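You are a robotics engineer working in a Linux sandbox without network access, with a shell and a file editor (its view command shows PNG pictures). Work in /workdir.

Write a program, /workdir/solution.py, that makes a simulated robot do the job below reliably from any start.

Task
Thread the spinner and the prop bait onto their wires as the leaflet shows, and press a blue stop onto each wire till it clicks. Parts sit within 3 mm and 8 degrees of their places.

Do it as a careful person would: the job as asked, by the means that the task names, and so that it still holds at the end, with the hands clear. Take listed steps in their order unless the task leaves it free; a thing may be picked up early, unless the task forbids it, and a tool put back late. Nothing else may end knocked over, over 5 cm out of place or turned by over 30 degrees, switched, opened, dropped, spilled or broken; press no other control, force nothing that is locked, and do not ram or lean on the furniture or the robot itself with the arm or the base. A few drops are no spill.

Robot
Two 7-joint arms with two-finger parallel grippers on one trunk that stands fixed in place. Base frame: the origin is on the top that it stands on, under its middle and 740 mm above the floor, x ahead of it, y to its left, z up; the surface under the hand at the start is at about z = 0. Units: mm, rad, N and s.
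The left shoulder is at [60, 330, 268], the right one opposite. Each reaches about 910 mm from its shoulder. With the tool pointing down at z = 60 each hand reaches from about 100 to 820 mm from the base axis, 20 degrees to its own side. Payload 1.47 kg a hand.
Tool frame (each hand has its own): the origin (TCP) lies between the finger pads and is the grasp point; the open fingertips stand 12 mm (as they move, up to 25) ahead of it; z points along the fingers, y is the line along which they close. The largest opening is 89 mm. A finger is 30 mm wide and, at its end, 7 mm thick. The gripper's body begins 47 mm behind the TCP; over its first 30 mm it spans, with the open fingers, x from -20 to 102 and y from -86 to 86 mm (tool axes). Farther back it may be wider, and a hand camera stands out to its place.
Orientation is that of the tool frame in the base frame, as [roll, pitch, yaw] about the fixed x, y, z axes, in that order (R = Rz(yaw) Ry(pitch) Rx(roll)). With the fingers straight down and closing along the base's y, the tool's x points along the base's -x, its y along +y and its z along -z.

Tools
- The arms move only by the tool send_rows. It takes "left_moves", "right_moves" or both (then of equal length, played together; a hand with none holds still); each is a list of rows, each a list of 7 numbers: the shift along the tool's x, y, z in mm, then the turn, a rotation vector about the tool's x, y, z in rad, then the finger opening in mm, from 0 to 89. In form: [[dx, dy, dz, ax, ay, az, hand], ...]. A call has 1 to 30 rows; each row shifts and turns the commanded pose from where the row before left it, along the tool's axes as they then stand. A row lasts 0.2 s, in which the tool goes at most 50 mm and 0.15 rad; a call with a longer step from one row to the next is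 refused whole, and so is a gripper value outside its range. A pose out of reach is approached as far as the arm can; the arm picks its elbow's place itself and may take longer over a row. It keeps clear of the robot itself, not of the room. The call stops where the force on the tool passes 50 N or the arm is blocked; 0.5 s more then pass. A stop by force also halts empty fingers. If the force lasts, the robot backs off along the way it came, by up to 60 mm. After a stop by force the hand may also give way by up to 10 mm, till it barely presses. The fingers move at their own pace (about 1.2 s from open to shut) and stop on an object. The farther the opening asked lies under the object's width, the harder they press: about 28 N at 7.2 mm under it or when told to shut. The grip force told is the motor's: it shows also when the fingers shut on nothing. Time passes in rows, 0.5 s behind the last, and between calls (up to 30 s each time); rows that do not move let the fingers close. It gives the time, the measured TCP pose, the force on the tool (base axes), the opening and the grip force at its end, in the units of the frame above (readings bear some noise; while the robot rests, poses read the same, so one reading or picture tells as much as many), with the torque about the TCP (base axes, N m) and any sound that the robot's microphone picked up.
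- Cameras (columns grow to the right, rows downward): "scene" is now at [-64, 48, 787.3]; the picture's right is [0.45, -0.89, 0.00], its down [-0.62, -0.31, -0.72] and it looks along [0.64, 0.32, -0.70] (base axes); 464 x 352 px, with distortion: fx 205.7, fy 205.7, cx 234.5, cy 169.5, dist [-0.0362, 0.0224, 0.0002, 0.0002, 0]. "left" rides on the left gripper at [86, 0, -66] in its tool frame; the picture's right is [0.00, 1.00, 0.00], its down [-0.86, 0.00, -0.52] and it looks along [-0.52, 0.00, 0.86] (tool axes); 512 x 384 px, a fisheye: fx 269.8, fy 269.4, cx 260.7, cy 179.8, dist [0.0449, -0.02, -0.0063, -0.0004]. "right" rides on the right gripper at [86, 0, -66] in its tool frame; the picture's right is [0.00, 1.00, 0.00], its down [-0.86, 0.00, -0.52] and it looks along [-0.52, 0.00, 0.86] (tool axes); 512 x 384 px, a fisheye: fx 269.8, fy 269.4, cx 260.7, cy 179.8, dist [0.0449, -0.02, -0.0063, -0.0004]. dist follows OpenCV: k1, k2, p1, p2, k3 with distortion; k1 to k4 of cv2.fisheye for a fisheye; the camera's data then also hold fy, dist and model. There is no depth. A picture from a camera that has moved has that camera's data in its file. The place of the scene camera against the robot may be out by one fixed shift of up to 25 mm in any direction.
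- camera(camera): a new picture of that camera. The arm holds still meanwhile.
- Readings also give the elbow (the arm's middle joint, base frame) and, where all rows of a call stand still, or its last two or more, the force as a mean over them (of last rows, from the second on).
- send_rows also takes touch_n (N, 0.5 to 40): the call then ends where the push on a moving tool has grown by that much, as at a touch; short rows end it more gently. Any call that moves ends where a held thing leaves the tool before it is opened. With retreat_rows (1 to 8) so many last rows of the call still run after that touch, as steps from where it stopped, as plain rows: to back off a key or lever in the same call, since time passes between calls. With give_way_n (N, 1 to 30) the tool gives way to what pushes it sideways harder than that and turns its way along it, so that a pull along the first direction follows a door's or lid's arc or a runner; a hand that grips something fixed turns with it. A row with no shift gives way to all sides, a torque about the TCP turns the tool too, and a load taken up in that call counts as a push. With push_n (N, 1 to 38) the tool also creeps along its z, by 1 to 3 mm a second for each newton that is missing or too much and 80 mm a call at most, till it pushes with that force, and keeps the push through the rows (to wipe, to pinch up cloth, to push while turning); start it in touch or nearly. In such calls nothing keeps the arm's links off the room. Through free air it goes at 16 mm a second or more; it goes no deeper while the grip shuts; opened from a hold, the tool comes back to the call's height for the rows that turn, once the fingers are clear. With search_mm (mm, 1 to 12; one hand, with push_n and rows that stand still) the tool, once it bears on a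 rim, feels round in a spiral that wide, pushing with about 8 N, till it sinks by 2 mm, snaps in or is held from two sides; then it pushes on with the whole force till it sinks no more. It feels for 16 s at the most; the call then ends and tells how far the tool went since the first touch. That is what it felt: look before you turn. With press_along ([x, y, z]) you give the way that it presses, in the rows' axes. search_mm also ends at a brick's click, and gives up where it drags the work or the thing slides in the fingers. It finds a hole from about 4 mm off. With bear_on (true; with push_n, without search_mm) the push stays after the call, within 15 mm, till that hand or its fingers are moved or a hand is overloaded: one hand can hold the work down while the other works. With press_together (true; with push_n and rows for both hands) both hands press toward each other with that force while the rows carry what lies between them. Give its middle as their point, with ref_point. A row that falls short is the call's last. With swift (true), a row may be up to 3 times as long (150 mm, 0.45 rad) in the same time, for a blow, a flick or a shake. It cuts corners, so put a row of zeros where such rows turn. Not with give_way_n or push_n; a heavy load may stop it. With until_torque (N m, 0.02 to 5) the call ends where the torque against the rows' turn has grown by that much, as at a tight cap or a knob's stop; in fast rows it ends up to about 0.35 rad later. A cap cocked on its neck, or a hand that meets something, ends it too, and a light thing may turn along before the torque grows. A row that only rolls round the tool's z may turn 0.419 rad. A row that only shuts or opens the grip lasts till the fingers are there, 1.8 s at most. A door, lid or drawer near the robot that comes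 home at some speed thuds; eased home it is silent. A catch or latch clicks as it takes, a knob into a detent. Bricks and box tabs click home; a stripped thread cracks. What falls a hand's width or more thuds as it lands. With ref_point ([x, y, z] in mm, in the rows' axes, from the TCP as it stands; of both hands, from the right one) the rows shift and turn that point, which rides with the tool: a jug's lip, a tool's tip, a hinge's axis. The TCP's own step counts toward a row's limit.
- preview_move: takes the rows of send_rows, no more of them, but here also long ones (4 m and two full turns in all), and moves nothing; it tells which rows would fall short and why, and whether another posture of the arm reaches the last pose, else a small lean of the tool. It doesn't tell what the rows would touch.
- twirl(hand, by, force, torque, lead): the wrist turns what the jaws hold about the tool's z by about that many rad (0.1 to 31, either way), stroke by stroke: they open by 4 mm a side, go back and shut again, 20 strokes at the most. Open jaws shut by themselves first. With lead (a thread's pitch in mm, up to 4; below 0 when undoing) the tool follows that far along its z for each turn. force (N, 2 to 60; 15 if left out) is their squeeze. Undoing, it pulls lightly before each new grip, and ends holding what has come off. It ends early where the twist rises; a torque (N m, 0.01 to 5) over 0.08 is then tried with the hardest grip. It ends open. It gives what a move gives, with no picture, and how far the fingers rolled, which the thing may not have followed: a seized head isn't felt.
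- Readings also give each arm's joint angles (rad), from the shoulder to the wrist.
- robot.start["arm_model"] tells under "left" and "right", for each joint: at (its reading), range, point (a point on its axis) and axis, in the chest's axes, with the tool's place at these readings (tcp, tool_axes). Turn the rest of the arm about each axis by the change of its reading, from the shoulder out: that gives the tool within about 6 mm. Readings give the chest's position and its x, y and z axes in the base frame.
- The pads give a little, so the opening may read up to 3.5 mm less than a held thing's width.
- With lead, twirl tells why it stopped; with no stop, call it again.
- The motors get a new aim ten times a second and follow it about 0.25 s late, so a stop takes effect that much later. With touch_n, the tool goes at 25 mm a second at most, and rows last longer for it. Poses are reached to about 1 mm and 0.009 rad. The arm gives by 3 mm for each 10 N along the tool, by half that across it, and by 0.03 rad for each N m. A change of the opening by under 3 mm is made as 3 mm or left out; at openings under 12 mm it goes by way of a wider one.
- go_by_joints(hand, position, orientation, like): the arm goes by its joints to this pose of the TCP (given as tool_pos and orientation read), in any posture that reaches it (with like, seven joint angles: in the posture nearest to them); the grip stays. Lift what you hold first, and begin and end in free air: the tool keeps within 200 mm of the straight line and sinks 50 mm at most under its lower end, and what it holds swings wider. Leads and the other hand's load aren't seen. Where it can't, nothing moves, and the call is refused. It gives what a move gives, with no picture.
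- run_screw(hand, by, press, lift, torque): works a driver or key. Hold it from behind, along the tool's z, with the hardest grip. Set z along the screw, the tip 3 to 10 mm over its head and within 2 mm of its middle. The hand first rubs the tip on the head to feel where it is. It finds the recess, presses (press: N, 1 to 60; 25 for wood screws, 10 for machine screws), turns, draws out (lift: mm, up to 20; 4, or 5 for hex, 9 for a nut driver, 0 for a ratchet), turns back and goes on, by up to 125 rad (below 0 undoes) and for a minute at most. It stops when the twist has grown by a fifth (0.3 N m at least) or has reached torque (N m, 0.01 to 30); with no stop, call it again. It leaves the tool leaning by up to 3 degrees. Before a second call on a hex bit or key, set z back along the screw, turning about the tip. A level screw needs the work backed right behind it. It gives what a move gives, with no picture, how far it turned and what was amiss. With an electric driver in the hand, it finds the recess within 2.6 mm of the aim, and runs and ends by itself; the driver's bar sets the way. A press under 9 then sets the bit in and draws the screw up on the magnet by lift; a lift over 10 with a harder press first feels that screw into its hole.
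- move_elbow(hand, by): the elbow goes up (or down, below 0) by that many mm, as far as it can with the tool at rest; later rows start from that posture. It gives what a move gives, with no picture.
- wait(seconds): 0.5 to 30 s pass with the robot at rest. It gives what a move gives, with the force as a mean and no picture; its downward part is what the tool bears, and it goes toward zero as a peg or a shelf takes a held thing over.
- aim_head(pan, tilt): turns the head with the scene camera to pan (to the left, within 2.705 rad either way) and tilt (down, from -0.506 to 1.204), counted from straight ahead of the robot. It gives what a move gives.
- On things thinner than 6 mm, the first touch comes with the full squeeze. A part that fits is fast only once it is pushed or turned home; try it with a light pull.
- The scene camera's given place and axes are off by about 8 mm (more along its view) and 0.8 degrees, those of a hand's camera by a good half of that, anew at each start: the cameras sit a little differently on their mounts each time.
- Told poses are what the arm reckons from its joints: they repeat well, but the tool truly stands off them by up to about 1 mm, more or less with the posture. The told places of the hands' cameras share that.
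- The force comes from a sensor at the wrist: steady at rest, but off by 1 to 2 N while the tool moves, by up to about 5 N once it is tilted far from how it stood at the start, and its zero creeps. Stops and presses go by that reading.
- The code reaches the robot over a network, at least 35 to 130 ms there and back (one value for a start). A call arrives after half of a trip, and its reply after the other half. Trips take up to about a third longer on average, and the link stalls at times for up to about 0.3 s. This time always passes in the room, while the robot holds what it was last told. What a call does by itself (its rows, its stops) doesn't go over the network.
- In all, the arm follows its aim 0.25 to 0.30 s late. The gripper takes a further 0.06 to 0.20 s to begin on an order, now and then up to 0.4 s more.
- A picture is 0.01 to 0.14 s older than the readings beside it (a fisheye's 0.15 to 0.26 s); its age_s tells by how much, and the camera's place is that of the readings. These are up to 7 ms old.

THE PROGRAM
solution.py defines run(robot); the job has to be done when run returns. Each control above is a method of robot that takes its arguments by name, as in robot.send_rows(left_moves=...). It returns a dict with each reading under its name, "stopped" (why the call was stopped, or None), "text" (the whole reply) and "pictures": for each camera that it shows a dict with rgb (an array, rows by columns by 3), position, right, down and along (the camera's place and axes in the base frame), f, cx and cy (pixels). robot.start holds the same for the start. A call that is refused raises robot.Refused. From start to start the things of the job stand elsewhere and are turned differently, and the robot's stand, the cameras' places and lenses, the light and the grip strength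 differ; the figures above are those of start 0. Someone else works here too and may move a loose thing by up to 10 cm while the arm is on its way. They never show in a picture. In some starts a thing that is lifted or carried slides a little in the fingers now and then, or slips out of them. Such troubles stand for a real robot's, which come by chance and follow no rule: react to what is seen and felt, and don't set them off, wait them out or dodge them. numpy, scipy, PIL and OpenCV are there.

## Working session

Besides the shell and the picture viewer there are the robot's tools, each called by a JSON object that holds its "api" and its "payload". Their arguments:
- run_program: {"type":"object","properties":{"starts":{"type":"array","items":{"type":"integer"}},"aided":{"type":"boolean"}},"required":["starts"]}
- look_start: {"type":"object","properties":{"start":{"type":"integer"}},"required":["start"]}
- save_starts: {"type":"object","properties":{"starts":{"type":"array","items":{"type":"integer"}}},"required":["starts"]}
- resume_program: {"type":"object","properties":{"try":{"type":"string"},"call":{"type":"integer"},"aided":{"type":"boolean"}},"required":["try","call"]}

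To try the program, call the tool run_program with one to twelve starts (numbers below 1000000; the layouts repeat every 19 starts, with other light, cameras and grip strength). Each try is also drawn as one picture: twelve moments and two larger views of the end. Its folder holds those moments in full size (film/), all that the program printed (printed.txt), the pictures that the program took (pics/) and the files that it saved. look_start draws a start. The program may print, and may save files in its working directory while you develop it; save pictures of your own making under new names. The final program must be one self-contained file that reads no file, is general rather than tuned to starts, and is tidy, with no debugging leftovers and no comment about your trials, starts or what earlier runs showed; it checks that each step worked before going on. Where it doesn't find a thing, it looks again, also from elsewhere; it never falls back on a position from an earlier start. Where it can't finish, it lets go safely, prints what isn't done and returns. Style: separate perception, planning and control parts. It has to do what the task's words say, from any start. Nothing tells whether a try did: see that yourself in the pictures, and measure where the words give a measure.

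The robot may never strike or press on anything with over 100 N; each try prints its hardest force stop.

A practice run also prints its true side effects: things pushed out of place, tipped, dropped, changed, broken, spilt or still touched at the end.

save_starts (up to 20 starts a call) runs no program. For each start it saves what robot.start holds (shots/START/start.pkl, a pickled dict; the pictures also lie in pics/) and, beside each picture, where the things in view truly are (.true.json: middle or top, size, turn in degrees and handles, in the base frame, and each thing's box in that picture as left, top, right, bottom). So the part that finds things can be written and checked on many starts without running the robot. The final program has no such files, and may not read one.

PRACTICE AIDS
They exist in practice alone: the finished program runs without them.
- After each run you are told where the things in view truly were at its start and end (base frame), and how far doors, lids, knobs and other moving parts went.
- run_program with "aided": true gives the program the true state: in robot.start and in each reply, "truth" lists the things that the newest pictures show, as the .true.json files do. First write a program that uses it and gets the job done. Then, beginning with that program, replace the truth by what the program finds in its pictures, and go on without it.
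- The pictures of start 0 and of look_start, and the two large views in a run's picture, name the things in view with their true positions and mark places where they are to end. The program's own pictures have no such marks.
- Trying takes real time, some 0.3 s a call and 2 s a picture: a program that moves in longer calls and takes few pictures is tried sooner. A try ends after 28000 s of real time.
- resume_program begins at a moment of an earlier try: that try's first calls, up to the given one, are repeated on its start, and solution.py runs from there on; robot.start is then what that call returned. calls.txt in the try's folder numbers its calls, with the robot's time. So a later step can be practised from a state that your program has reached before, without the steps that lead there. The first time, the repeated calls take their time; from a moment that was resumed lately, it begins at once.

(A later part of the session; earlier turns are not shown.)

```bash
cd /workdir; cat src/k_kinematics.py src/l_space.py
```

```text
# ======================================================================================
# Planning
# ======================================================================================

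class Kinematics:
    """One arm's chain, worked on many postures at once."""

    def __init__(self, model, chest):
        self.at = np.array(model["at"])
        self.low, self.high = np.array(model["range"]).T
        self.points = chest.apply(model["point"])
        self.axes = unit(np.array(model["axis"]) @ chest.R.T)
        axes = Rotation.from_matrix(np.array(model["tool_axes"]).T).as_matrix()
        self.tool = chest @ Pose(np.array(model["tcp"]), axes)
        self.shoulder = self.points[0]
        self._skew = np.array([np.cross(np.eye(3), a) for a in self.axes])

    def chain(self, q):
        """Joint points (n, 7, 3), joint axes (n, 7, 3), tool places (n, 3) and tool axes (n, 3, 3)."""
        change = np.atleast_2d(q) - self.at
        R, t = np.tile(np.eye(3), (len(change), 1, 1)), np.zeros((len(change), 3))
        points, axes = [], []
        for i, K in enumerate(self._skew):
            points.append(R @ self.points[i] + t)
            axes.append(R @ self.axes[i])
            a = change[:, i, None, None]
            R = R @ (np.eye(3) + np.sin(a) * K + (1 - np.cos(a)) * (K @ K))
            t = points[-1] - R @ self.points[i]
        return np.stack(points, 1), np.stack(axes, 1), R @ self.tool.p + t, R @ self.tool.R

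    def pose(self, q):
        _, _, p, R = self.chain(q)
        return Pose(p[0], R[0])

    def may_reach(self, tool, spare=0.0):
        """A quick test that rules out poses for which the arm is too short."""
        return norm(tool.p - 247 * tool.R[:, 2] - self.shoulder) < 722 + spare

    def jacobian(self, points, axes, p):
        return np.concatenate([np.cross(axes, p[:, None] - points) / 300, axes], 2).transpose(0, 2, 1)

    def solve(self, p, R, q, rounds=40, margin=0.06):
        """Postures near q for the tool poses (p, R), and which of them get there."""
        q = np.array(np.atleast_2d(q), float)
        p, R = np.broadcast_to(p, (len(q), 3)), np.broadcast_to(R, (len(q), 3, 3))
        done = np.zeros(len(q), bool)
        for _ in range(rounds):
            live = np.flatnonzero(~done)
            if not len(live):
                break
            points, axes, tool_p, tool_R = self.chain(q[live])
            error = np.hstack([(p[live] - tool_p) / 300, rotvec_of(R[live] @ tool_R.transpose(0, 2, 1))])
            size = np.linalg.norm(error, axis=1)
            done[live] = size < 1e-3
            J = self.jacobian(points, axes, tool_p)
            damping = (1e-4 + 0.05 * size * size)[:, None, None] * np.eye(6)
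            step = (J.transpose(0, 2, 1) @ np.linalg.solve(J @ J.transpose(0, 2, 1) + damping, error[..., None]))[..., 0]
            step *= np.minimum(1, 0.5 / np.maximum(np.abs(step).max(1), 1e-9))[:, None]
            q[live] = np.clip(q[live] + step, self.low + margin, self.high - margin)
        return q, done

    def dexterity(self, q):
        """The Jacobian's least singular value: near 0 the arm cannot move some way."""
        points, axes, p, _ = self.chain(q)
        return np.linalg.svd(self.jacobian(points, axes, p), compute_uv=False)[:, -1]

    def seeds(self, place):
        """Postures to start a search from: the elbow up and swung to either side, the wrist in its several ways."""
        azimuth = azimuth_of(place - self.shoulder)
        wrists = ((0, 0.5, 0), (0, -0.6, 0), (1.5, 0.8, -1.5), (-1.5, 0.8, 1.5),
                  (0, 0.8, 2.5), (0, 0.8, -2.5), (1.5, 0.8, 1.5), (-1.5, 0.8, -1.5))
        return np.array([(swing - azimuth, 0.3, -swing, 2.0, *wrist)
                         for swing in (-1.0, -0.5, 0.0, 0.5, 1.0) for wrist in wrists])


def segment_distance(points, a, b):
    """Distances (n, m) of m points from n segments."""
    ab = (b - a)[:, None]
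    ap = points[None] - a[:, None]
    along = np.clip((ap * ab).sum(-1) / np.maximum((ab * ab).sum(-1), 1e-9), 0, 1)
    return np.linalg.norm(ap - along[..., None] * ab, axis=-1)


class Space:
    """What stands on the bench, as points on its surfaces, and the room that is left for the arm."""

    PALM_MARGIN = 4.0

    def __init__(self, kinematics, points):
        self.kinematics = kinematics
        self.points = points
        self.tree = cKDTree(points)
        self.coarse = self._thinned(points, 5.0)
        self.tall = self._thinned(points[points[:, 2] > 45], 12.0)

    @staticmethod
    def _thinned(points, cell):
        points = points[np.argsort(-points[:, 2])]
        return points[np.unique(np.floor(points / cell), axis=0, return_index=True)[1]]

    def finger_room(self, tool, opening):
        near = self.points[self.tree.query_ball_point(tool.apply([0, 0, -10]), 45 + opening / 2 + 20)]
        if not len(near):
            return 20.0
        return float(min(20.0, box_distance(tool.local(near), finger_boxes(opening)).min()))

    def palm_room(self, tool, opening):
        boxes = np.concatenate([PALM_BOXES, finger_boxes(opening)[[3, 7]]])
        room = tool.apply(box_corners(boxes).reshape(-1, 3))[:, 2].min()
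        local = tool.local(self.coarse)
        near = local[(np.abs(local - [25, 0, -110]) < [110, 110, 105]).all(1)]
        if len(near):
            room = min(room, box_distance(near, boxes).min())
        return float(min(20.0, room - self.PALM_MARGIN))

    def hand_room(self, tool, opening):
        return min(self.finger_room(tool, opening), self.palm_room(tool, opening))

    def arm_room(self, q):
        """For each posture, how far the links from the shoulder to the flange stay from everything."""
        points, axes, p, R = self.kinematics.chain(q)
        shoulder, elbow, wrist = points[:, 1], points[:, 3], points[:, 5]
        back, side = axes[:, 4], axes[:, 5]
        forearm, fork = wrist + 320 * back, wrist + 160 * back
        bow, housing = wrist + 70 * back + 52 * side, wrist + 54 * side
        head, flange = p - 250 * R[:, :, 2], p - 195 * R[:, :, 2]
        links = [(shoulder, elbow, 75), (elbow, forearm, 62), (forearm, fork, 48), (fork, wrist, 43), (fork, bow, 43),
                 (bow, housing, 43), (wrist - 16 * side, housing, 45), (wrist, head, 46), (wrist, flange, 42),
                 (head, flange, 43)]
        room = np.full(len(p), np.inf)
        for a, b, radius in links:
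            room = np.minimum(room, np.minimum(a[:, 2], b[:, 2]) - radius - 20)
            if len(self.tall) and min(a[:, 2].min(), b[:, 2].min()) < self.tall[:, 2].max() + radius + 40:
                room = np.minimum(room, segment_distance(self.tall, a, b).min(1) - radius)
        return np.minimum(room, 40.0)
```

```bash
cd /workdir; cat src/m_planner.py
```

```text
TRAVEL_HEIGHT = 270.0
BORE_LEAN = math.radians(46)        # at this lean the camera looks straight down the bore of a held part
FLOOR_GAP = 1.7                     # between the fingers and what the part rests on
TURNING_SLACK = 16.0                # by which the jaws open wider than a threaded part that is to be turned


def raised(pose, z=TRAVEL_HEIGHT):
    return Pose(np.array([pose.p[0], pose.p[1], max(z, pose.p[2])]), pose.R)


def facing(tool):
    """The level direction toward the camera's side of the hand."""
    return unit(np.cross(UP, tool.R[:, 1]) * [1, 1, 0])


def holding(held, foot, yaw):
    """The tool pose that holds a part upright with its foot there."""
    return Pose(foot, turn(UP * yaw)) @ held.inverse()


def spun(pose, centre, angle):
    """The pose turned about the plumb line through the centre."""
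    R = turn(UP * angle)
    return Pose(centre + R @ (pose.p - centre), R @ pose.R)


def lowest_finger(tool, opening):
    return tool.apply(box_corners(finger_boxes(opening)).reshape(-1, 3))[:, 2].min()


def cheapest(candidates, appraise, tries=30):
    """The best plan from (least cost, candidate) pairs, and its cost. appraise gives (further cost, plan or None)."""
    best, best_cost = None, math.inf
    for cost, candidate in sorted(candidates, key=lambda pair: pair[0]):
        if cost >= best_cost - 0.4 or tries <= 0:
            break
        result = appraise(candidate)
        if result and result[1] is not None and cost + result[0] < best_cost:
            best, best_cost = result[1], cost + result[0]
        if result and best is not None:
            tries -= 1 if result[1] is None else 6
    return best, best_cost


@dataclass(frozen=True)
class Grasp:
    kind: Kind
    tool: Pose
    held: Pose              # the part in the tool frame
    pad: np.ndarray         # where the pads touch it, in the tool frame
    width: float
    opening: float
    threads: bool = True    # else it only serves to set the part down somewhere better
    hover: Pose = None
    aside: Pose = None      # a second place to look from
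    posture: np.ndarray = None


@dataclass(frozen=True)
class Threading:
    yaw: float              # of the part
    lowest: float           # how far down the hand can carry the part's foot
    lookouts: tuple
    posture: np.ndarray


@dataclass(frozen=True)
class Stroke:
    """Tool poses to go through, from a posture at travelling height over the first."""
    poses: tuple
    posture: np.ndarray


class Planner:
    """Chooses poses and postures that the arm reaches and that keep it clear of what is on the bench."""

    def __init__(self, kinematics, scene, joints, but=None, failed=()):
        self.kinematics, self.scene, self.joints, self.failed = kinematics, scene, joints, failed
        self.space = Space(kinematics, scene.obstacles(but))
        self.tool = kinematics.pose(joints)

    # ---- the arm ----

    def radial(self, place):
        return azimuth_of(place - self.kinematics.shoulder)

    def off_radial(self, tool):
        return abs(wrap(azimuth_of(facing(tool)) - self.radial(tool.p)))

    def follow(self, q, poses):
        """For each posture, the cost of going on from it through the poses; infinite where the arm cannot."""
        kinematics, cost, live = self.kinematics, np.zeros(len(q)), np.arange(len(q))
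        for pose in poses:
            if not len(q):
                break
            previous, (q, good) = q, kinematics.solve(pose.p, pose.R, q, 25, 0.1)
            room = self.space.arm_room(q)
            strain = (15 * np.maximum(0, 0.2 - kinematics.dexterity(q)) + 2 * np.maximum(0, q[:, 3] - 2.7)
                      + np.maximum(0, 520 - kinematics.chain(q)[0][:, 3, 2]) / 150 + np.maximum(0, 35 - room) / 8)
            good &= (room > 12) & (np.abs(q - previous).max(1) < 1.3)
            cost[live] += np.where(good, (strain + 0.3 * np.abs(q - previous).sum(1)) / math.sqrt(len(poses)), np.inf)
            live, q = live[good], q[good]
        return cost

    def posture(self, poses):
        """(cost, posture or None): the best one over the first pose from which the arm can go through them all."""
        kinematics, high = self.kinematics, raised(poses[0])
        if not all(kinematics.may_reach(pose) for pose in poses):
            return 0.0, None
        q, good = kinematics.solve(high.p, high.R, np.vstack([self.joints, kinematics.seeds(high.p)]), 40, 0.2)
        q = q[good][np.unique(np.round(q[good] / 0.25), axis=0, return_index=True)[1]]
        cost = 0.15 * np.abs(q - self.joints).sum(1) + self.follow(q, (high, high.toward(poses[0], 0.6)) + tuple(poses))
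        return (float(cost.min()), q[cost.argmin()]) if np.isfinite(cost).any() else (0.0, None)

    def stroke(self, poses):
        cost, posture = self.posture(poses)
        return cost, None if posture is None else Stroke(tuple(poses), posture)

    def route(self, posture):
        """Postures to go by, up to this one, that keep the hand high and if they can on a straight line; or None."""
        kinematics = self.kinematics
        count = int(np.abs(posture - self.joints).max() / 0.7) + 1
        for lift, straight in itertools.product((0, 50, 110, 180), (True, False)):
            even = np.linspace(self.joints, posture, count + 1 + (lift > 0))
            _, _, p, R = kinematics.chain(even)
            places = np.linspace(p[0], p[-1], len(p)) if straight else p
            places[:, 2] = np.maximum(places[:, 2], TRAVEL_HEIGHT + lift)
            q = np.vstack([even[0], kinematics.solve(places, R, even, 25, 0.15)[0][1:-1], even[-1]])
            fine = np.vstack([np.linspace(a, b, 7)[1:] for a, b in zip(q, q[1:])])
            tools = [Pose(*pose) for pose in zip(*kinematics.chain(fine)[2:])]
            if (np.abs(np.diff(q, axis=0)).max() < 1.1 and self.space.arm_room(fine).min() > 12
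                    and all(tool.p[2] > TRAVEL_HEIGHT - 22 and self.space.hand_room(tool, 40) > 10 for tool in tools)):
                return q[1:]
        return None

    def way_room(self, a, b, opening):
        count = int(norm(b.p - a.p) / 14) + 2
        return min(self.space.hand_room(a.toward(b, share), opening) for share in np.linspace(0, 1, count))

    # ---- picking ----

    @staticmethod
    def pad_points(R, height, width, opening):
        """Places on the pads for the part that keep the fingers off the floor, each with its margin to the edge."""
        slope_x, slope_y, slope_z = R[2]
        spare = height - FLOOR_GAP - abs(slope_y) * (opening / 2 + 7)
        even = min(7.5, spare / (abs(slope_x) - slope_z))
        for x, most in ((even - 15, 7.5), (-4.0, 7.5), (15 - even, 7.5), (-10.0, 5.0), (-11.9, 3.1), (11.9, 3.1)):
            depth = min(most, (spare - PAD_HALF_WIDTH * abs(slope_x) - x * slope_x) / -slope_z)
            margin = min(depth, PAD_HALF_WIDTH - abs(x))
            if margin > 2.7:
                yield margin, np.array([x, 0.0, tip_reach(width) - depth])

    def _grasps(self, part, pose, point, R, width, cost):
        """(cost, grasp) for the ways to take the part at this point with these tool axes."""
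        if R[2, 2] > -0.4 or not self.kinematics.may_reach(Pose(point - 20 * R[:, 2], R), 12.0):
            return
        rough = Pose(point, R)
        stays = self.tool.gap(rough)[1] < 0.12 and norm((self.tool.p - point)[:2]) < 35
        cost += (not stays) + 1.2 * self.off_radial(rough) * math.hypot(R[0, 2], R[1, 2]) + 2 * abs(R[2, 1])
        cost += sum(2.5 for tool in self.failed if tool.gap(rough)[0] < 45 and tool.gap(rough)[1] < 0.4)
        height = point[2] - part.skin[:, 2].min()
        for slack, slack_cost in ((14, 0.0), (7, 0.7)):
            for margin, pad in self.pad_points(R, height, width, width + slack):
                tool = Pose(point - R @ pad, R)
                yield (cost + slack_cost + 0.25 * (7.5 - margin) + 0.02 * (pad[0] + PAD_HALF_WIDTH),
                       Grasp(part.kind, tool, tool.inverse() @ pose, pad, width, width + slack))

    def _fits(self, grasp):
        """Whether the fingers find room, and meet the part nowhere but between their pads."""
        return (self.space.hand_room(grasp.tool, grasp.opening) > 0.9
                and box_distance(grasp.held.apply(grasp.kind.skin), finger_boxes(grasp.width + 2)).min() > -0.5)

    def _approach(self, grasp, out_of_reach):
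        """(cost, the grasp with its way in or None), or nothing where the hand has no room."""
        tool, opening, key = grasp.tool, grasp.opening, np.round(grasp.tool.R, 2).tobytes()
        if out_of_reach.count(key) > 1 or not self._fits(grasp):
            return None
        top = (tool @ grasp.held).apply(grasp.kind.outline)[:, 2].max()
        hover = tool.shifted(UP * max(35.0, top + 16 - lowest_finger(tool, opening)))
        room = min(self.way_room(tool.shifted(4 * UP), hover, opening), self.way_room(hover, raised(hover), opening) - 2)
        if room < 1.2:
            return None
        for offset in (-55 * facing(tool), 50 * tool.R[:, 1], -50 * tool.R[:, 1], 45 * UP):
            aside = hover.shifted(offset + 15 * UP)
            if min(self.way_room(raised(hover), aside, opening), self.way_room(aside, hover, opening)) > 5:
                cost, posture = self.posture((hover, aside, tool))
                if posture is not None:
                    return cost + 0.5 * max(0.0, 5.5 - room), replace(grasp, hover=hover, aside=aside, posture=posture)
                if self.posture((hover, tool))[1] is None:
                    break
        out_of_reach.append(key)
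        return 0.0, None

    def grasp(self, part, wire):
        """A grasp from which the part can be threaded, or None."""
        kind, candidates, threadings, out_of_reach = part.kind, [], {}, []
        for pose in part.both_ways:
            reference = -UP if abs(part.axis[2]) < 0.6 else part.middle - self.kinematics.shoulder
            spins = azimuth_of(pose.R.T @ reference) + np.arange(24) * math.pi / 12
            for spin, lean, (rank, height) in itertools.product(
                    (0.0, math.pi) if kind.winged else spins, np.radians((10, 22, 34, 46, 58, 70, 80, 90, 100)),
                    enumerate(kind.grip_heights)):
                candidates += self._grasps(part, pose, pose.apply(height * UP), pose.R @ tool_axes(spin, lean),
                                           kind.grip_width, 4 * abs(lean - BORE_LEAN) + 0.6 * rank)

        def appraise(grasp):
            result = self._approach(grasp, out_of_reach)
            if result is None or result[1] is None:
                return result
            key = np.round(np.append(grasp.held.R if kind.yaw_period else grasp.held.R[:, 2], grasp.pad / 40), 1)
            if key.tobytes() not in threadings:
                threadings[key.tobytes()] = self.threading(grasp, wire)
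            threading, cost = threadings[key.tobytes()]
            return result[0] + cost, result[1] if threading else None

        return cheapest(candidates, appraise, 40 if kind.yaw_period else 24)[0]

    def shifting(self, part):
        """Any grasp that lifts the part, so that it can be set down somewhere better; or None."""
        kind, candidates, out_of_reach = part.kind, [], []
        first = azimuth_of(part.pose.R[:, 0] if kind.winged else part.axis)
        for azimuth, lean in itertools.product(first + np.arange(24) * math.pi / 12, np.radians(range(-24, 61, 12))):
            R = tool_axes(azimuth, lean)
            x, y, z = np.abs(part.pose.R.T @ R[:, 1])
            cost = 5 * (1 - lean) if part.inverted else abs(lean - 0.3)
            if (y > 0.93) if kind.winged else (z < 0.3):
                candidates += self._grasps(part, part.pose, part.pose.apply(kind.grip_heights[0] * UP), R,
                                           kind.grip_width, cost + 6 * (x if kind.winged else z))
            elif z > 0.93:
                candidates += self._grasps(part, part.pose, part.pose.apply(kind.height / 2 * UP), R,
                                           kind.height + 4 * (1 - z) ** 0.5, cost + 0.5 + 6 * math.hypot(x, y))
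        grasp = cheapest(candidates, lambda grasp: self._approach(grasp, out_of_reach), 18)[0]
        return grasp and replace(grasp, threads=False)

    def free_places(self):
        """(cost, place) for open places on the bench that the arm reaches with ease."""
        shoulder = self.kinematics.shoulder * [1, 1, 0]
        places = np.array([shoulder + distance * heading(azimuth) for distance in range(380, 661, 20)
                           for azimuth in np.arange(-0.8, 0.8, 0.04)])
        places = places[self.scene.on_bench(places)]
        room = np.minimum(cKDTree(self.space.coarse[:, :2]).query(places[:, :2])[0], 70)
        costs = (70 - room) / 8 + np.abs(np.linalg.norm(places - shoulder, axis=1) - 500) / 100
        chosen = []
        for i in np.argsort(costs):
            if len(chosen) < 8 and room[i] > 30 and all(norm(places[i] - other) > 40 for _, other in chosen):
                chosen.append((costs[i], places[i]))
        return chosen

    def setting_down(self, grasp):
        """A stroke that sets the held part down in the open, as it was found or, if on its head, on its side."""
        inverted = Part(grasp.kind, grasp.tool @ grasp.held).inverted
        first = tool_axes(azimuth_of(facing(grasp.tool)), -0.1) if inverted else grasp.tool.R
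        candidates = []
        for (cost, place), angle in itertools.product(self.free_places(), np.arange(12) * math.pi / 6):
            tool = Pose(np.zeros(3), turn(UP * angle) @ first)
            part = Part(grasp.kind, tool @ grasp.held)
            low = min(part.skin[:, 2].min(), lowest_finger(tool, grasp.opening) - 1.0)
            tool = tool.shifted(place - part.middle * [1, 1, 0] - low * UP)
            crosswise = abs(part.axis @ heading(self.radial(place) + math.pi / 2))
            candidates.append((cost + 2 * crosswise + self.off_radial(tool) * math.hypot(*tool.R[:2, 2]), tool))

        def appraise(tool):
            if self.way_room(tool, raised(tool), grasp.opening) > 4:
                return self.stroke((tool.shifted(20 * UP), tool))
            return None

        return cheapest(candidates, appraise, 12)[0]

    # ---- threading ----

    def lookouts(self, tool, opening):
        """Two places behind and beside this one to see the wire from, with wood behind a held part if that can be."""
        holder, leaflet, options = self.scene.holder, self.scene.leaflet, []
        for back, side in itertools.product((70, 45, 100, 10), (50, -50, 75, -75)):
            pose = tool.shifted(side * tool.R[:, 1] - back * facing(tool))
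            eye, pad = pose.apply(CAMERA_MOUNT.p), pose.apply([-10, 0, 20])
            behind = eye + (pad - eye) * (eye[2] - holder.TOP) / max(eye[2] - pad[2], 30)
            grey = holder.covers(behind, 24) or (leaflet and leaflet.pose.local(behind)[1] > -24)
            options.append((bool(grey), len(options), side, pose))
        chosen = []
        for _, _, side, pose in sorted(options, key=lambda entry: entry[:2]):
            if all(side * other < 0 for other, _ in chosen) and self.way_room(pose, tool, opening) > 6:
                chosen.append((side, pose))
        return tuple(pose for _, pose in reversed(chosen))

    def over_wires(self, grasp, wire, yaw):
        """The tool pose that holds the part over its wire, clear of both tips."""
        hang = -min(grasp.kind.outline[:, 2].min(), lowest_finger(grasp.held.inverse(), grasp.width), 0.0)
        return holding(grasp.held, self.scene.holder.on_wire(wire, PROP_BAIT.tip + hang + 16), yaw)

    def threading(self, grasp, wire):
        """(plan or None, cost) for bringing a held part down its wire."""
        kind, held, holder = grasp.kind, grasp.held, self.scene.holder
        seat, candidates = self.scene.seat(kind, wire), []
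        for yaw in holder.yaw + np.arange(24) * math.pi / 12:
            askew = abs(wrap(yaw - holder.yaw, kind.yaw_period)) if kind.yaw_period else 0.0
            over = self.over_wires(grasp, wire, yaw)
            candidates.append((1.8 * (askew > 0.1) + 0.3 * askew + 0.7 * self.off_radial(over), (yaw, over)))

        def appraise(candidate):
            (yaw, over), lowest = candidate, math.inf
            if not self.kinematics.may_reach(over):
                return None
            for z in np.linspace(wire.tip + 10, seat, int((wire.tip + 10 - seat) / 4) + 2):
                tool = holding(held, holder.on_wire(wire, z), yaw)
                if self.space.palm_room(tool, grasp.opening) < 4 or min(
                        self.space.finger_room(tool, width) for width in (grasp.width, grasp.opening)) < 0.4:
                    break
                lowest = z
            lookouts = self.lookouts(over, grasp.opening) if lowest < max(seat, wire.tip - 14) + 1 else ()
            if len(lookouts) < 2:
                return None
            for z in dict.fromkeys((lowest, max(lowest, wire.tip - 30))):
                cost, posture = self.posture(lookouts + (over, holding(held, holder.on_wire(wire, z), yaw)))
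                if posture is not None:
                    return cost + (z - seat) / (25 if kind.yaw_period else 50), Threading(yaw, z, lookouts, posture)
            return 0.0, None

        return cheapest(candidates, appraise, 20)

    def turning(self, part, by):
        """A stroke that comes down on a threaded part and turns it by that much, or as far as it can; or None."""
        kind, candidates = part.kind, []
        point, opening = part.pose.apply(kind.grip_heights[0] * UP), kind.grip_width + TURNING_SLACK
        other_way = by - math.copysign(kind.yaw_period, by)
        for spin, lean, x, (angle, cost) in itertools.product(
                np.arange(0, 6.2, math.pi if kind.winged else math.pi / 6), np.radians((0, 15, 30, 46, 58)),
                (-10.5, 0, 10.5), ((by, 0), (other_way, abs(other_way) - abs(by)), (by / 2, 3), (by / 4, 6))):
            R, pad = part.pose.R @ tool_axes(spin, lean), np.array([x, 0, tip_reach(kind.grip_width) - 4])
            tool = Pose(point - R @ pad, R)
            grasp = Grasp(kind, tool, tool.inverse() @ part.pose, pad, kind.grip_width, opening)
            candidates.append((cost + self.off_radial(spun(tool, point, angle / 2)) * math.sin(lean), (grasp, angle)))

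        def appraise(candidate):
            grasp, angle = candidate
            arc = [spun(grasp.tool, point, a) for a in np.linspace(0, angle, int(abs(angle) / 0.25) + 2)]
            if not (self._fits(grasp) and all(self.space.hand_room(tool, grasp.width) > 0.3 for tool in arc)
                    and all(self.space.palm_room(tool, opening) > 5 for tool in arc)
                    and all(self.way_room(tool, raised(tool), opening) > 2.5 for tool in (arc[0], arc[-1]))):
                return None
            return self.stroke([arc[0].shifted(25 * UP)] + arc)

        return cheapest(candidates, appraise, 14)[0]

    def pressing(self, wire):
        """Two lookouts and the pose with the shut fingertips straight over the wire's stop."""
        top = self.scene.holder.on_wire(wire, PROP_BAIT.tip + STOP.height + 8 + tip_reach(0))

        def appraise(azimuth):
            over = Pose(top, tool_axes(azimuth, 0.0))
            lookouts = [over.shifted(side * over.R[:, 1] + 25 * facing(over)) for side in (55, -55)]
            if min(self.way_room(pose, raised(pose), 0) for pose in lookouts) < 8:
                return None
            return self.stroke(lookouts + [over, over.shifted(-35 * UP)])

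        return cheapest([(0.4 * abs(a), self.radial(top) + a) for a in np.arange(-3, 3.1, 0.5)], appraise)[0]

    # ---- looking ----

    def viewing(self, place, azimuth, slant, distance):
        """A stroke to where the camera sees the place from this far, looking along the azimuth and so far off plumb."""
        camera = place + distance * (math.cos(slant) * UP - math.sin(slant) * heading(azimuth))

        def appraise(pose):
            if lowest_finger(pose, 0) < 22 or self.way_room(pose, raised(pose), 0) < 12:
                return None
            return self.stroke((pose,))

        candidates = []
        for turn_by, lean in itertools.product(np.arange(-6, 6) * math.pi / 6, np.radians((-15, 0, 15, 31, 46, 60))):
            R = tool_axes(azimuth + turn_by, lean)
            pose = Pose(camera - R @ CAMERA_MOUNT.p, R)
            x, y, z = unit((pose @ CAMERA_MOUNT).local(place))
            if z > 0.73 and -0.45 < y < (0.02 if abs(x) < 0.3 else 0.3):
                candidates.append((4 * (1 - z) + self.off_radial(pose) * math.sin(abs(lean)), pose))
        return cheapest(candidates, appraise, 12)[0]
```

```bash
cd /workdir; cat src/p_arm.py; cat src/q_job.py
```

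```text
# ======================================================================================
# Control
# ======================================================================================

class Slipped(Exception):
    """The part has left the fingers."""


class Unfinished(Exception):
    """A step that cannot be done."""


def reading_pose(reading, hand):
    return Pose(np.array(reading[hand + "_tool_pos"], float),
                Rotation.from_euler("xyz", reading[hand + "_orientation"]).as_matrix())


class Arm:
    """One arm with its gripper and camera. It keeps track of the commanded pose, on which all rows build."""

    def __init__(self, robot, hand):
        self.robot, self.hand, self.reading = robot, hand, robot.start
        chest = Pose(np.array(self.reading["chest position"]), np.array(self.reading["chest axes"]).T)
        self.kinematics = Kinematics(self.reading["arm_model"][hand], chest)
        self.eye = Eye()
        self.aim = self.pose
        self.asked_opening = min(89.0, self.opening)
        self.held_width = None
        self.sounds = []

    @property
    def pose(self):
        return reading_pose(self.reading, self.hand)

    @property
    def joints(self):
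        return np.array(self.reading[self.hand + "_joint angles"])

    @property
    def force(self):
        return np.array(self.reading[self.hand + "_force"])

    @property
    def opening(self):
        return float(self.reading[self.hand + "_opening"])

    def _note(self, reading):
        self.reading = reading
        if reading.get("heard"):
            self.sounds.append(str(reading["heard"]))
            DBG('heard', reading["heard"])
        if self.held_width and (self.opening < self.held_width - 4.5 or "left the tool" in str(reading["stopped"])):
            DBG('SLIPPED', self.opening, self.pose.p, reading["stopped"])
            self.held_width, self.aim = None, self.pose
            raise Slipped

    def move(self, *goals, step=45.0, opening=None, rest=0, **guard):
        """Goes through the goals along straight lines, then rests for so many rows. True if it got there."""
        if opening is not None:
            self.asked_opening = float(np.clip(opening, 0, 89))
        rows, last = [], self.aim
        for start, goal in zip((self.aim,) + goals, goals):
            distance, angle = start.gap(goal)
            count = max(1, math.ceil(distance / step), math.ceil(angle / 0.13))
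            for pose in (start.toward(goal, (i + 1) / count) for i in range(count)):
                change, last = last.inverse() @ pose, pose
                rows.append([float(x) for x in (*change.p, *rotvec_of(change.R), self.asked_opening)])
        rows += [[0.0] * 6 + [self.asked_opening]] * rest
        for first in range(0, len(rows), 30):
            self._note(self.robot.send_rows(**{self.hand + "_moves": rows[first:first + 30]}, **guard))
            if self.reading["stopped"]:
                DBG('STOPPED', self.reading["stopped"]) if not guard else 0
                self.aim = self.pose
                return False
        distance, angle = self.pose.gap(last)
        self.aim = Pose(self.pose.p, last.R) if "give_way_n" in guard else last
        DBG('short', round(distance, 1), round(angle, 2)) if (distance > 3 or angle > 0.04) else 0
        return distance < (7 if "give_way_n" in guard else 3) and angle < 0.04

    def shift(self, by, **how):
        return self.move(self.aim.shifted(by), **how)

    def place(self, goal, step=10.0):
        """Moves, and then makes up for what the fingertips fall short."""
        self.move(goal, step=step, rest=2)
        for _ in range(2):
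            pose, tips = self.pose, np.array([-10.0, 0.0, 20.0])
            miss = goal.apply(tips) - pose.apply(tips)
            if (norm(miss) < 0.55 and goal.gap(pose)[1] < 0.012) or norm(miss) > 6:
                break
            self.move(goal @ pose.inverse() @ self.aim, rest=2)
        return self.pose.gap(goal)[0] < 2

    def grip(self, opening):
        self.held_width = None
        self.move(self.aim, opening=opening)

    def hold(self, width):
        """Shuts the fingers. True if they stop on something of that width; from then on its loss is noticed."""
        self.grip(0)
        if -4.0 < self.opening - width < 3.0:
            self.held_width = self.opening
        return self.held_width is not None

    def swing(self, goal, posture):
        """Goes by the joints. True if it got there."""
        try:
            self._note(self.robot.go_by_joints(
                hand=self.hand, position=[float(x) for x in goal.p], like=[float(x) for x in posture],
                orientation=[float(x) for x in Rotation.from_matrix(goal.R).as_euler("xyz")]))
        except self.robot.Refused:
            DBG('refused', goal.p, posture, self.joints)
            return False
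        distance, angle = self.pose.gap(goal)
        self.aim = self.pose if self.reading["stopped"] else goal
        DBG('swing off', distance, angle, posture, self.joints) if distance > 4 or np.abs(posture - self.joints).max() > 0.4 else 0
        return distance < 8 and angle < 0.06

    def look(self):
        """A view from where the arm rests."""
        picture = self.robot.camera(camera=self.hand)["pictures"][self.hand]
        view = View(picture, self.pose, self.opening, self.eye)
        DBG_VIEW(view)
        return view


# Camera places for the survey, as distance and bearing from the left shoulder, with the hand's azimuth.
SURVEY = ((535, 21, 20), (715, 22, 25), (785, 11, 15), (660, 3, 5), (510, 0, 0), (525, -18, -15), (395, -24, -45),
          (340, 5, -45))
SURVEY_HEIGHT = 340.0
SURVEY_SWAYS = (0.0, 0.2, -0.15)
# Where to feel for the wire, ahead and to the left of where it is seen; the camera looks again before each group.
THREADING_OFFSETS = (((0, 0),), ((0, 0), (2.5, 0), (-2.5, 0)), ((0, 2.5), (0, -2.5), (5, 0), (-5, 0)),
                     ((3, 3), (-3, 3), (-3, -3), (3, -3)))
YAW_TOLERANCE = math.radians(4)


class Job:
    def __init__(self, robot):
        self.robot = robot
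        self.arm = Arm(robot, "left")
        self.scene = None
        self.steps_left = list(STEPS)
        self.survey_posture = None
        self.failed_grasps = []
        self.carried = None

    def planner(self, but=None):
        return Planner(self.arm.kinematics, self.scene, self.arm.joints, but, self.failed_grasps)

    # ---- getting about ----

    def park_other_arm(self):
        other = Arm(self.robot, "right")
        x, y, _ = other.kinematics.shoulder + [270, 130, 0]
        high = raised(other.pose, 350.0)
        other.move(high, Pose(np.array([x, y, high.p[2]]), high.R))

    def rise(self):
        if self.arm.aim.p[2] < TRAVEL_HEIGHT - 2:
            self.arm.move(raised(self.arm.aim), step=30)

    def travel(self, pose, posture):
        """Goes up, and over to travelling height above the pose. True if it got there."""
        arm, goal = self.arm, raised(pose)
        self.rise()
        if np.abs(posture - arm.joints).max() < 0.15 and arm.move(goal):
            return True
        for _ in range(3):
            route = self.planner().route(posture)
            if route is None:
                DBG('no route', posture, arm.joints)
            elif all(arm.swing(arm.kinematics.pose(q), q) for q in route[:-1]) and arm.swing(goal, posture):
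                return True
            arm.shift(50 * UP)
        return False

    def view_from(self, pose):
        self.arm.move(pose, step=30, rest=2)
        return self.arm.look()

    def views_of(self, place, directions, distance):
        """Views of a place along each of the (azimuth from the arm's, slant) directions that the arm can manage."""
        views = []
        self.arm.move(raised(self.arm.aim), opening=0)
        for azimuth, slant in directions:
            planner = self.planner()
            stroke = planner.viewing(place, planner.radial(place) + azimuth, slant, distance)
            if stroke and self.travel(stroke.poses[0], stroke.posture):
                views.append(self.view_from(stroke.poses[0]))
        return views

    def wide_views_of(self, place):
        return self.views_of(place * [1, 1, 0], [(1.0, 0.25), (-1.0, 0.25), (0.0, 0.35)], SURVEY_HEIGHT + 20)

    # ---- looking round ----

    def survey_views(self, sway=0.0):
        """Views straight down over all of the bench that the arm reaches; a sway moves them all."""
        arm, poses = self.arm, []
        for distance, bearing, azimuth in SURVEY:
            R = tool_axes(math.radians(azimuth) + 2 * sway, CAMERA_PITCH)
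            camera = arm.kinematics.shoulder * [1, 1, 0] + distance * heading(math.radians(bearing) + 0.4 * sway)
            poses.append(Pose(camera + SURVEY_HEIGHT * UP - R @ CAMERA_MOUNT.p, R))
        self.rise()
        if self.scene:
            self.travel(arm.kinematics.pose(self.survey_posture), self.survey_posture)
            planner = self.planner()
            poses = [pose if planner.space.hand_room(pose, 0) > 15 else raised(pose, 320.0) for pose in poses]
        arm.move(raised(poses[0]), opening=0)
        self.survey_posture = arm.joints
        return [self.view_from(pose) for pose in poses]

    def first_survey(self):
        """Finds out how the camera sits, and what is where."""
        arm, views, finger_views = self.arm, [], []
        for sway in SURVEY_SWAYS:
            views += self.survey_views(sway)
            if not finger_views:
                arm.eye.balance(views)
                finger_views = self.finger_views(views)
                seat_camera(arm.eye, finger_views)
                views = [view.afresh() for view in views]
            self.scene = find_scene(views, finger_views)
            if self.scene:
                self.scene.loose = find_parts([kind for kind, _ in STEPS], views, self.scene)
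                self.scene.footprints = self.scene.obstacles()
                DBG_SCENE(self)
                return
        raise Unfinished("the wire holder was not found")

    def finger_views(self, survey):
        """Views of the fingers at three openings, from where the survey showed them against the lightest ground."""
        def lightness(view):
            return np.percentile(view.grey[190:300, 130:390][view.clear[190:300, 130:390] > 0], 15)

        self.arm.move(max(survey, key=lightness).tool)
        views = []
        for opening in (25, 55, 89):
            self.arm.grip(opening)
            self.arm.move(rest=1)
            views.append(self.arm.look())
        return views

    def missing(self, kind):
        """How many more loose parts of a kind the job needs than are known."""
        return sum(other is kind for other, _ in self.steps_left) - sum(part.kind is kind for part in self.scene.loose)

    def look_for(self, kind, views):
        """Adds the missing parts of this kind to the scene, as far as the views show them. True if they show any."""
        found = find_parts([kind] * self.missing(kind), views, self.scene, self.scene.loose) if views else []
        self.scene.loose += found
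        DBG('look for', kind.name, [(part.middle, part.axis) for part in found])
        return bool(found)

    def search(self, kind, near=None):
        """Looks for a missing part round where it was, and then all over the bench. True if it is found."""
        if near is not None and self.look_for(kind, self.wide_views_of(near)):
            return True
        missing = self.missing(kind)
        for sway in SURVEY_SWAYS:
            views = self.survey_views(sway)
            self.follow_holder(views)
            self.scene.loose = find_parts([other for other, _ in self.steps_left], views, self.scene)
            DBG_SCENE(self)
            if self.missing(kind) < missing:
                return True
        return False

    def follow_holder(self, views):
        """Brings the holder's place up to date. True if the views show it."""
        holder = find_holder_again(self.scene, views)
        DBG('holder', holder and (holder.pose.p - self.scene.holder.pose.p).round(1), holder and round(math.degrees(wrap(holder.yaw - self.scene.holder.yaw)), 1))
        if holder:
            self.scene.holder = holder
        return holder is not None

    def holder_stayed(self, views):
        """Finds the holder again, from elsewhere if these views fail. True if they show it about where it was."""
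        before = self.scene.holder
        if self.follow_holder(views):
            distance, angle = before.pose.gap(self.scene.holder.pose)
            return distance < 5 and angle < 0.06
        if not self.follow_holder(self.wide_views_of(before.pose.p)) and not self.follow_holder(self.survey_views()):
            raise Unfinished("the wire holder was not found again")
        return False

    # ---- picking ----

    def choose(self, kind):
        """Of the loose parts of a kind, the one that is easiest to take."""
        def effort(part):
            failures = sum(norm(tool.p - part.middle) < 45 for tool in self.failed_grasps)
            distance = norm((part.middle - self.arm.kinematics.shoulder)[:2])
            return abs(distance - 560) + 300 * (not part.upright) + 150 * failures

        return min((part for part in self.scene.loose if part.kind is kind), key=effort, default=None)

    def renew(self, part, views):
        """Puts what the views show of a part in its place in the scene. If it has gone, looks for it and gives None."""
        seen = find_again(part, views, self.scene)
        self.scene.loose = [other for other in self.scene.loose if other is not part] + ([seen] if seen else [])
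        if seen is None and not self.look_for(part.kind, views[-2:]):
            self.search(part.kind, part.middle)
        return seen

    def reach_for(self, part, wire):
        """Brings the hand over the part. Gives the part as last seen and its grasp, or None to begin afresh."""
        arm, views, studied = self.arm, [], False
        for _ in range(6):
            planner, grasp = self.planner(part), None
            if studied or part.upright:
                grasp = planner.grasp(part, wire) or (planner.shifting(part) if studied else None)
            if grasp and views:
                distance, angle = arm.aim.gap(grasp.hover)
                if distance < 14 and angle < 0.15 and np.isfinite(planner.follow(arm.joints[None], [grasp.tool])[0]):
                    return part, grasp
            DBG_GRASP(self, part, grasp)
            if grasp and self.travel(grasp.hover, grasp.posture):
                arm.grip(grasp.opening)
                views += [self.view_from(grasp.aside), self.view_from(grasp.hover)]
                DBG('posture drift', (arm.joints - planner.kinematics.solve(grasp.hover.p, grasp.hover.R, grasp.posture)[0][0]).round(2).tolist(), planner.space.arm_room(arm.joints[None]))
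            elif grasp:
                self.failed_grasps.append(grasp.tool)
                continue
            elif not studied:
                directions = [(0.0, 0.2)] + [(azimuth, 0.85) for azimuth in (1.5, 0.5, -0.5, -1.5, math.pi)]
                views, studied = views + self.views_of(part.middle, directions, 190.0), True
            else:
                raise Unfinished("the hand finds no way to take the part")
            part = self.renew(part, views) if views else part
            if part is None:
                break
        return None

    def take(self, part, grasp):
        """Closes on the part and lifts it. True if the hand has got it."""
        arm, near = self.arm, grasp.hover.toward(grasp.tool, 0.3)
        if abs(arm.opening - grasp.opening) > 2:
            arm.grip(grasp.opening)
        if arm.place(near) and not arm.shift(grasp.tool.p - near.p, step=4.0, touch_n=4):
            DBG('touched', arm.pose.p - grasp.tool.p, arm.force)
            arm.shift(1.5 * UP)
        try:
            if arm.pose.p[2] < grasp.tool.p[2] + 3.5 and arm.hold(grasp.width):
                DBG('closed', arm.opening, arm.pose.p - grasp.tool.p)
                miss = (arm.pose.local(grasp.tool.apply(grasp.pad)) - grasp.pad) * [1, 0, 1]
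                arm.move(grasp.hover, step=8, rest=2)
                self.scene.loose.remove(part)
                self.carried = replace(grasp, held=grasp.held.shifted(miss), pad=grasp.pad + miss)
                self.check_grip([arm.look()])
                return True
            DBG('MISSED', arm.opening)
            self.failed_grasps.append(grasp.tool)
        except Slipped:
            pass
        arm.grip(grasp.opening)
        arm.move(grasp.hover, step=10)
        return False

    def check_grip(self, views):
        """Brings the carried part's place in the fingers up to date."""
        grasp = self.carried
        slide = find_slide(grasp.kind, grasp.held, grasp.pad, views)
        self.carried = replace(grasp, held=grasp.held.shifted(slide), pad=grasp.pad + slide)

    def let_go(self):
        self.arm.grip(self.carried.opening)
        self.carried = None

    def set_down(self):
        """Sets the carried part down in the open and adds it to the scene. False if the arm finds no way to."""
        arm, grasp = self.arm, self.carried
        self.rise()
        stroke = self.planner().setting_down(grasp)
        if stroke is None or not self.travel(stroke.poses[0], stroke.posture):
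            return False
        arm.move(stroke.poses[0], step=25)
        arm.move(stroke.poses[1].shifted(-2 * UP), step=2.0, touch_n=3)
        part = Part(grasp.kind, arm.pose @ grasp.held)
        DBG('set down', part.middle, part.axis)
        self.let_go()
        arm.move(stroke.poses[0].shifted(20 * UP), step=10)
        self.scene.loose.append(part)
        return True

    # ---- threading ----

    def line_up(self, wire):
        """Brings the carried part near its wire, and sees just where both are. Gives the plan, or None."""
        arm = self.arm
        for _ in range(4):
            plan = self.planner().threading(self.carried, wire)[0]
            if plan is None:
                break
            DBG('thread plan', round(math.degrees(azimuth_of(facing(plan.lookouts[0])))), round(math.degrees(wrap(plan.yaw - self.scene.holder.yaw))), plan.lowest, plan.posture.round(1))
            distance, angle = arm.aim.gap(plan.lookouts[0])
            close = distance < 130 and angle < 0.1 and arm.aim.p[2] > plan.lookouts[0].p[2] - 5
            if close or self.travel(plan.lookouts[0], plan.posture):
                views, yaw = [self.view_from(pose) for pose in plan.lookouts], self.scene.holder.yaw
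                self.check_grip(views)
                if self.holder_stayed(views):
                    return replace(plan, yaw=plan.yaw + wrap(self.scene.holder.yaw - yaw))
        return None

    @property
    def foot_height(self):
        return (self.arm.pose @ self.carried.held).p[2]

    def lower(self, to, step):
        """Lets the part's foot down to a height, giving way sideways. True if it got there."""
        for _ in range(4):
            before = self.foot_height
            if self.arm.shift((to - before) * UP, step=step, touch_n=6, give_way_n=1) or self.foot_height < to + 2.5:
                return True
            DBG('  stopped at', round(self.foot_height, 1), self.arm.force)
            if before - self.foot_height < 0.8:
                break
            step = 1.0
        return False

    def wriggle(self):
        """Small circles while bearing down lightly, to get past the step at the bottom of the bore's mouth."""
        start = self.arm.aim
        circles = [start.shifted(1.5 * heading(i * math.pi / 3) - 0.2 * i * UP) for i in range(13)]
        self.arm.move(*circles, start.shifted(-2.6 * UP), touch_n=7)
        DBG('  wriggled to', round(self.foot_height, 1), self.arm.force)

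    def feels_wire(self):
        """Whether a small step along the jaws' line meets the wire, as it does only within the bore."""
        arm = self.arm
        arm.move(rest=2)
        start, along = arm.aim, arm.aim.R[:, 1]
        for side in (1, -1):
            before = arm.force
            arm.move(start.shifted(2.4 * side * along), step=1.2, rest=2)
            push = (before - arm.force) @ along * side
            arm.move(start, rest=2)
            DBG('  feel', round(push, 1))
            if push > 1.3:
                return True
        return False

    def enter(self, plan, wire, offset):
        """One try at getting the wire into the bore. Leaves the part on the wire (True) or over it."""
        arm, grasp, holder = self.arm, self.carried, self.scene.holder
        over = self.planner().over_wires(grasp, wire, plan.yaw).shifted(offset)
        arm.move(over, step=20)
        if arm.place(holding(grasp.held, holder.on_wire(wire, wire.tip + 9), plan.yaw).shifted(offset)):
            depth = wire.tip - STOP_DEPTH - 1 if grasp.kind is STOP else max(plan.lowest + 1, wire.tip - 14)
            passed = self.lower(depth, 1.0)
            if not passed and self.foot_height < wire.tip - 1.2:
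                self.wriggle()
                passed = self.lower(depth, 1.0)
            DBG('enter', passed, ((arm.pose @ grasp.held).p - holder.on_wire(wire, wire.tip)).round(1), arm.force)
            inside = passed or self.foot_height < wire.tip - 4.5
            if inside and (grasp.kind is STOP or not passed):
                arm.shift(1.5 * UP)
            if inside and self.feels_wire():
                return True
        arm.shift((over.p[2] - arm.aim.p[2]) * UP, step=8)
        return False

    def thread(self, wire):
        """Threads the carried part and lets go of it. Gives the plan that it went by, or None if it still holds it."""
        arm, kind = self.arm, self.carried.kind
        arm.sounds.clear()
        for offsets in THREADING_OFFSETS:
            plan = self.line_up(wire)
            if plan is None:
                return None
            ahead = facing(arm.aim)
            if any(self.enter(plan, wire, x * ahead + y * np.cross(UP, ahead)) for x, y in offsets):
                break
        else:
            return None
        seat = self.scene.seat(kind, wire)
        if kind is not STOP and self.lower(plan.lowest + 3, 4.0) and plan.lowest < seat + 1:
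            arm.shift((seat - 3 - self.foot_height) * UP, step=1.0, touch_n=3, give_way_n=1)
        DBG('seated', round(self.foot_height - seat, 1), arm.force)
        clear = plan.lookouts[0].p[2] - arm.aim.p[2]
        self.let_go()
        arm.shift(clear * UP, step=15)
        return plan

    # ---- on the wire ----

    def views_of_stack(self, wire, height):
        return self.views_of(self.scene.holder.on_wire(wire, height), [(1.0, 0.55), (-1.0, 0.55)], 200.0)

    def sits(self, kind, wire, views):
        """Whether the part is seen on its seat, in these views or from elsewhere. If so, it joins the stack."""
        for _ in range(2):
            views = views or self.views_of_stack(wire, self.scene.seat(kind, wire))
            self.follow_holder(views)
            part = find_on_wire(kind, wire, self.scene, views)
            if part:
                self.scene.stacks[wire].append(replace(part, pose=self.scene.holder.pose.inverse() @ part.pose))
                return True
            views = []
        return False

    def straighten(self, wire):
        """Turns the top part about its wire until it points as the leaflet shows."""
        arm, stack = self.arm, self.scene.stacks[wire]
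        for _ in range(4):
            kind, part = stack[-1].kind, self.scene.threaded([wire])[-1]
            askew = wrap(stack[-1].yaw, kind.yaw_period)
            DBG('askew', round(math.degrees(askew), 1))
            stroke = abs(askew) > YAW_TOLERANCE and self.planner(stack[-1]).turning(part, -askew)
            if not stroke or not self.travel(stroke.poses[0], stroke.posture):
                return
            above, *arc = stroke.poses
            DBG('turning', round(math.degrees(azimuth_of(facing(above)))), round(math.degrees(azimuth_of(facing(arc[-1])))), round(math.degrees(math.asin(above.R[2, 0]))), above.local(part.pose.p + 25 * UP))
            arm.grip(kind.grip_width + TURNING_SLACK)
            if not self.holder_stayed([self.view_from(raised(above, PROP_BAIT.tip + 45).shifted(-40 * facing(above)))]):
                continue
            moved = self.scene.threaded([wire])[-1].pose.p - part.pose.p
            arm.move(raised(above, arm.aim.p[2]).shifted(moved))
            arm.move(above.shifted(moved + 6 * UP), step=5.0, touch_n=4)
            if arm.place(above.shifted(moved)) and arm.shift(arc[0].p - above.p, step=3.0, touch_n=3):
                arm.grip(0)
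                DBG('  holds', arm.opening, arm.force)
                bias = arm.aim.p - arc[0].p
                arm.move(*[pose.shifted(bias + 0.8 * UP) for pose in arc], step=2.0, touch_n=4)
                DBG('  turned', arm.pose.gap(arc[-1]), arm.force)
                arm.grip(kind.grip_width + TURNING_SLACK)
            arm.move(raised(arm.aim, PROP_BAIT.tip + 45), step=12)
            top = stack.pop()
            if not self.sits(kind, wire, []):
                stack.append(top)

    def press_stop(self, wire):
        """Presses the stop with the shut fingertips until it clicks."""
        arm = self.arm
        for _ in range(4):
            if any("snap" in sound or "click" in sound for sound in arm.sounds):
                return
            stroke = self.planner().pressing(wire)
            arm.move(raised(arm.aim), opening=0)
            if not (stroke and self.travel(stroke.poses[0], stroke.posture)
                    and self.holder_stayed([self.view_from(pose) for pose in stroke.poses[:2]])):
                continue
            top = self.scene.holder.on_wire(wire, wire.tip - STOP_DEPTH + STOP.height + tip_reach(0))
            arm.move(stroke.poses[2])
            arm.place(Pose(top + 9 * UP, arm.aim.R))
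            arm.sounds.clear()
            free = arm.force[2]
            arm.shift(-14 * UP, step=1.0, touch_n=5)
            DBG('press touch', arm.pose.p - top, arm.force)
            for _ in range(12):
                if arm.sounds or arm.force[2] - free > 33 or arm.pose.p[2] < top[2] - 4:
                    break
                arm.shift(-1.5 * UP, rest=2)
                DBG('press', arm.pose.p - top, arm.force)
            arm.move(stroke.poses[2], step=6)
        raise Unfinished("the stop did not click")

    # ---- the steps ----

    def bring(self, kind, wire):
        """One try at getting a part of this kind onto the wire. True if it sits there."""
        part = self.choose(kind)
        if part is None:
            if not self.search(kind):
                raise Unfinished("the part was not found")
            return False
        reached = self.reach_for(part, wire)
        if not reached or not self.take(*reached):
            return False
        try:
            plan = self.carried.threads and self.thread(wire)
            if not plan:
                self.failed_grasps.append(self.carried.tool)
                if not self.set_down():
                    raise Unfinished("the part could neither be threaded nor set down")
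                return False
        except Slipped:
            place, plan = self.arm.pose.p, None
            self.let_go()
            self.rise()
            if norm((place - self.scene.holder.on_wire(wire, 0))[:2]) > 35:
                self.search(kind, place)
                return False
        if self.sits(kind, wire, [self.view_from(pose) for pose in plan.lookouts] if plan else []):
            return True
        self.search(kind, self.scene.holder.on_wire(wire, 0))
        return False

    def do_step(self, kind, wire):
        if not any(self.bring(kind, wire) for _ in range(12)):
            raise Unfinished("the part could not be brought onto its wire")
        if kind.yaw_period:
            self.straighten(wire)
        if kind is STOP:
            self.press_stop(wire)

    def wind_up(self):
        """Leaves the hand empty and clear of everything."""
        try:
            if self.carried and not self.set_down():
                self.let_go()
        except Slipped:
            self.let_go()
        self.rise()

    def run(self):
        try:
            self.park_other_arm()
            self.first_survey()
            while self.steps_left:
                DBG('=====', self.steps_left[0][0].name, self.steps_left[0][1].name, self.arm.reading["time"])
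                self.do_step(*self.steps_left[0])
                self.steps_left.pop(0)
            print("Both lures are threaded, and both stops clicked.")
        except (Unfinished, Slipped, self.robot.Refused) as reason:
            left = ", ".join(f"{kind.name} on the {wire.name}" for kind, wire in self.steps_left)
            print(f"Not done: {left}. Stopped because {reason}.")
        self.wind_up()


def run(robot):
    Job(robot).run()
```

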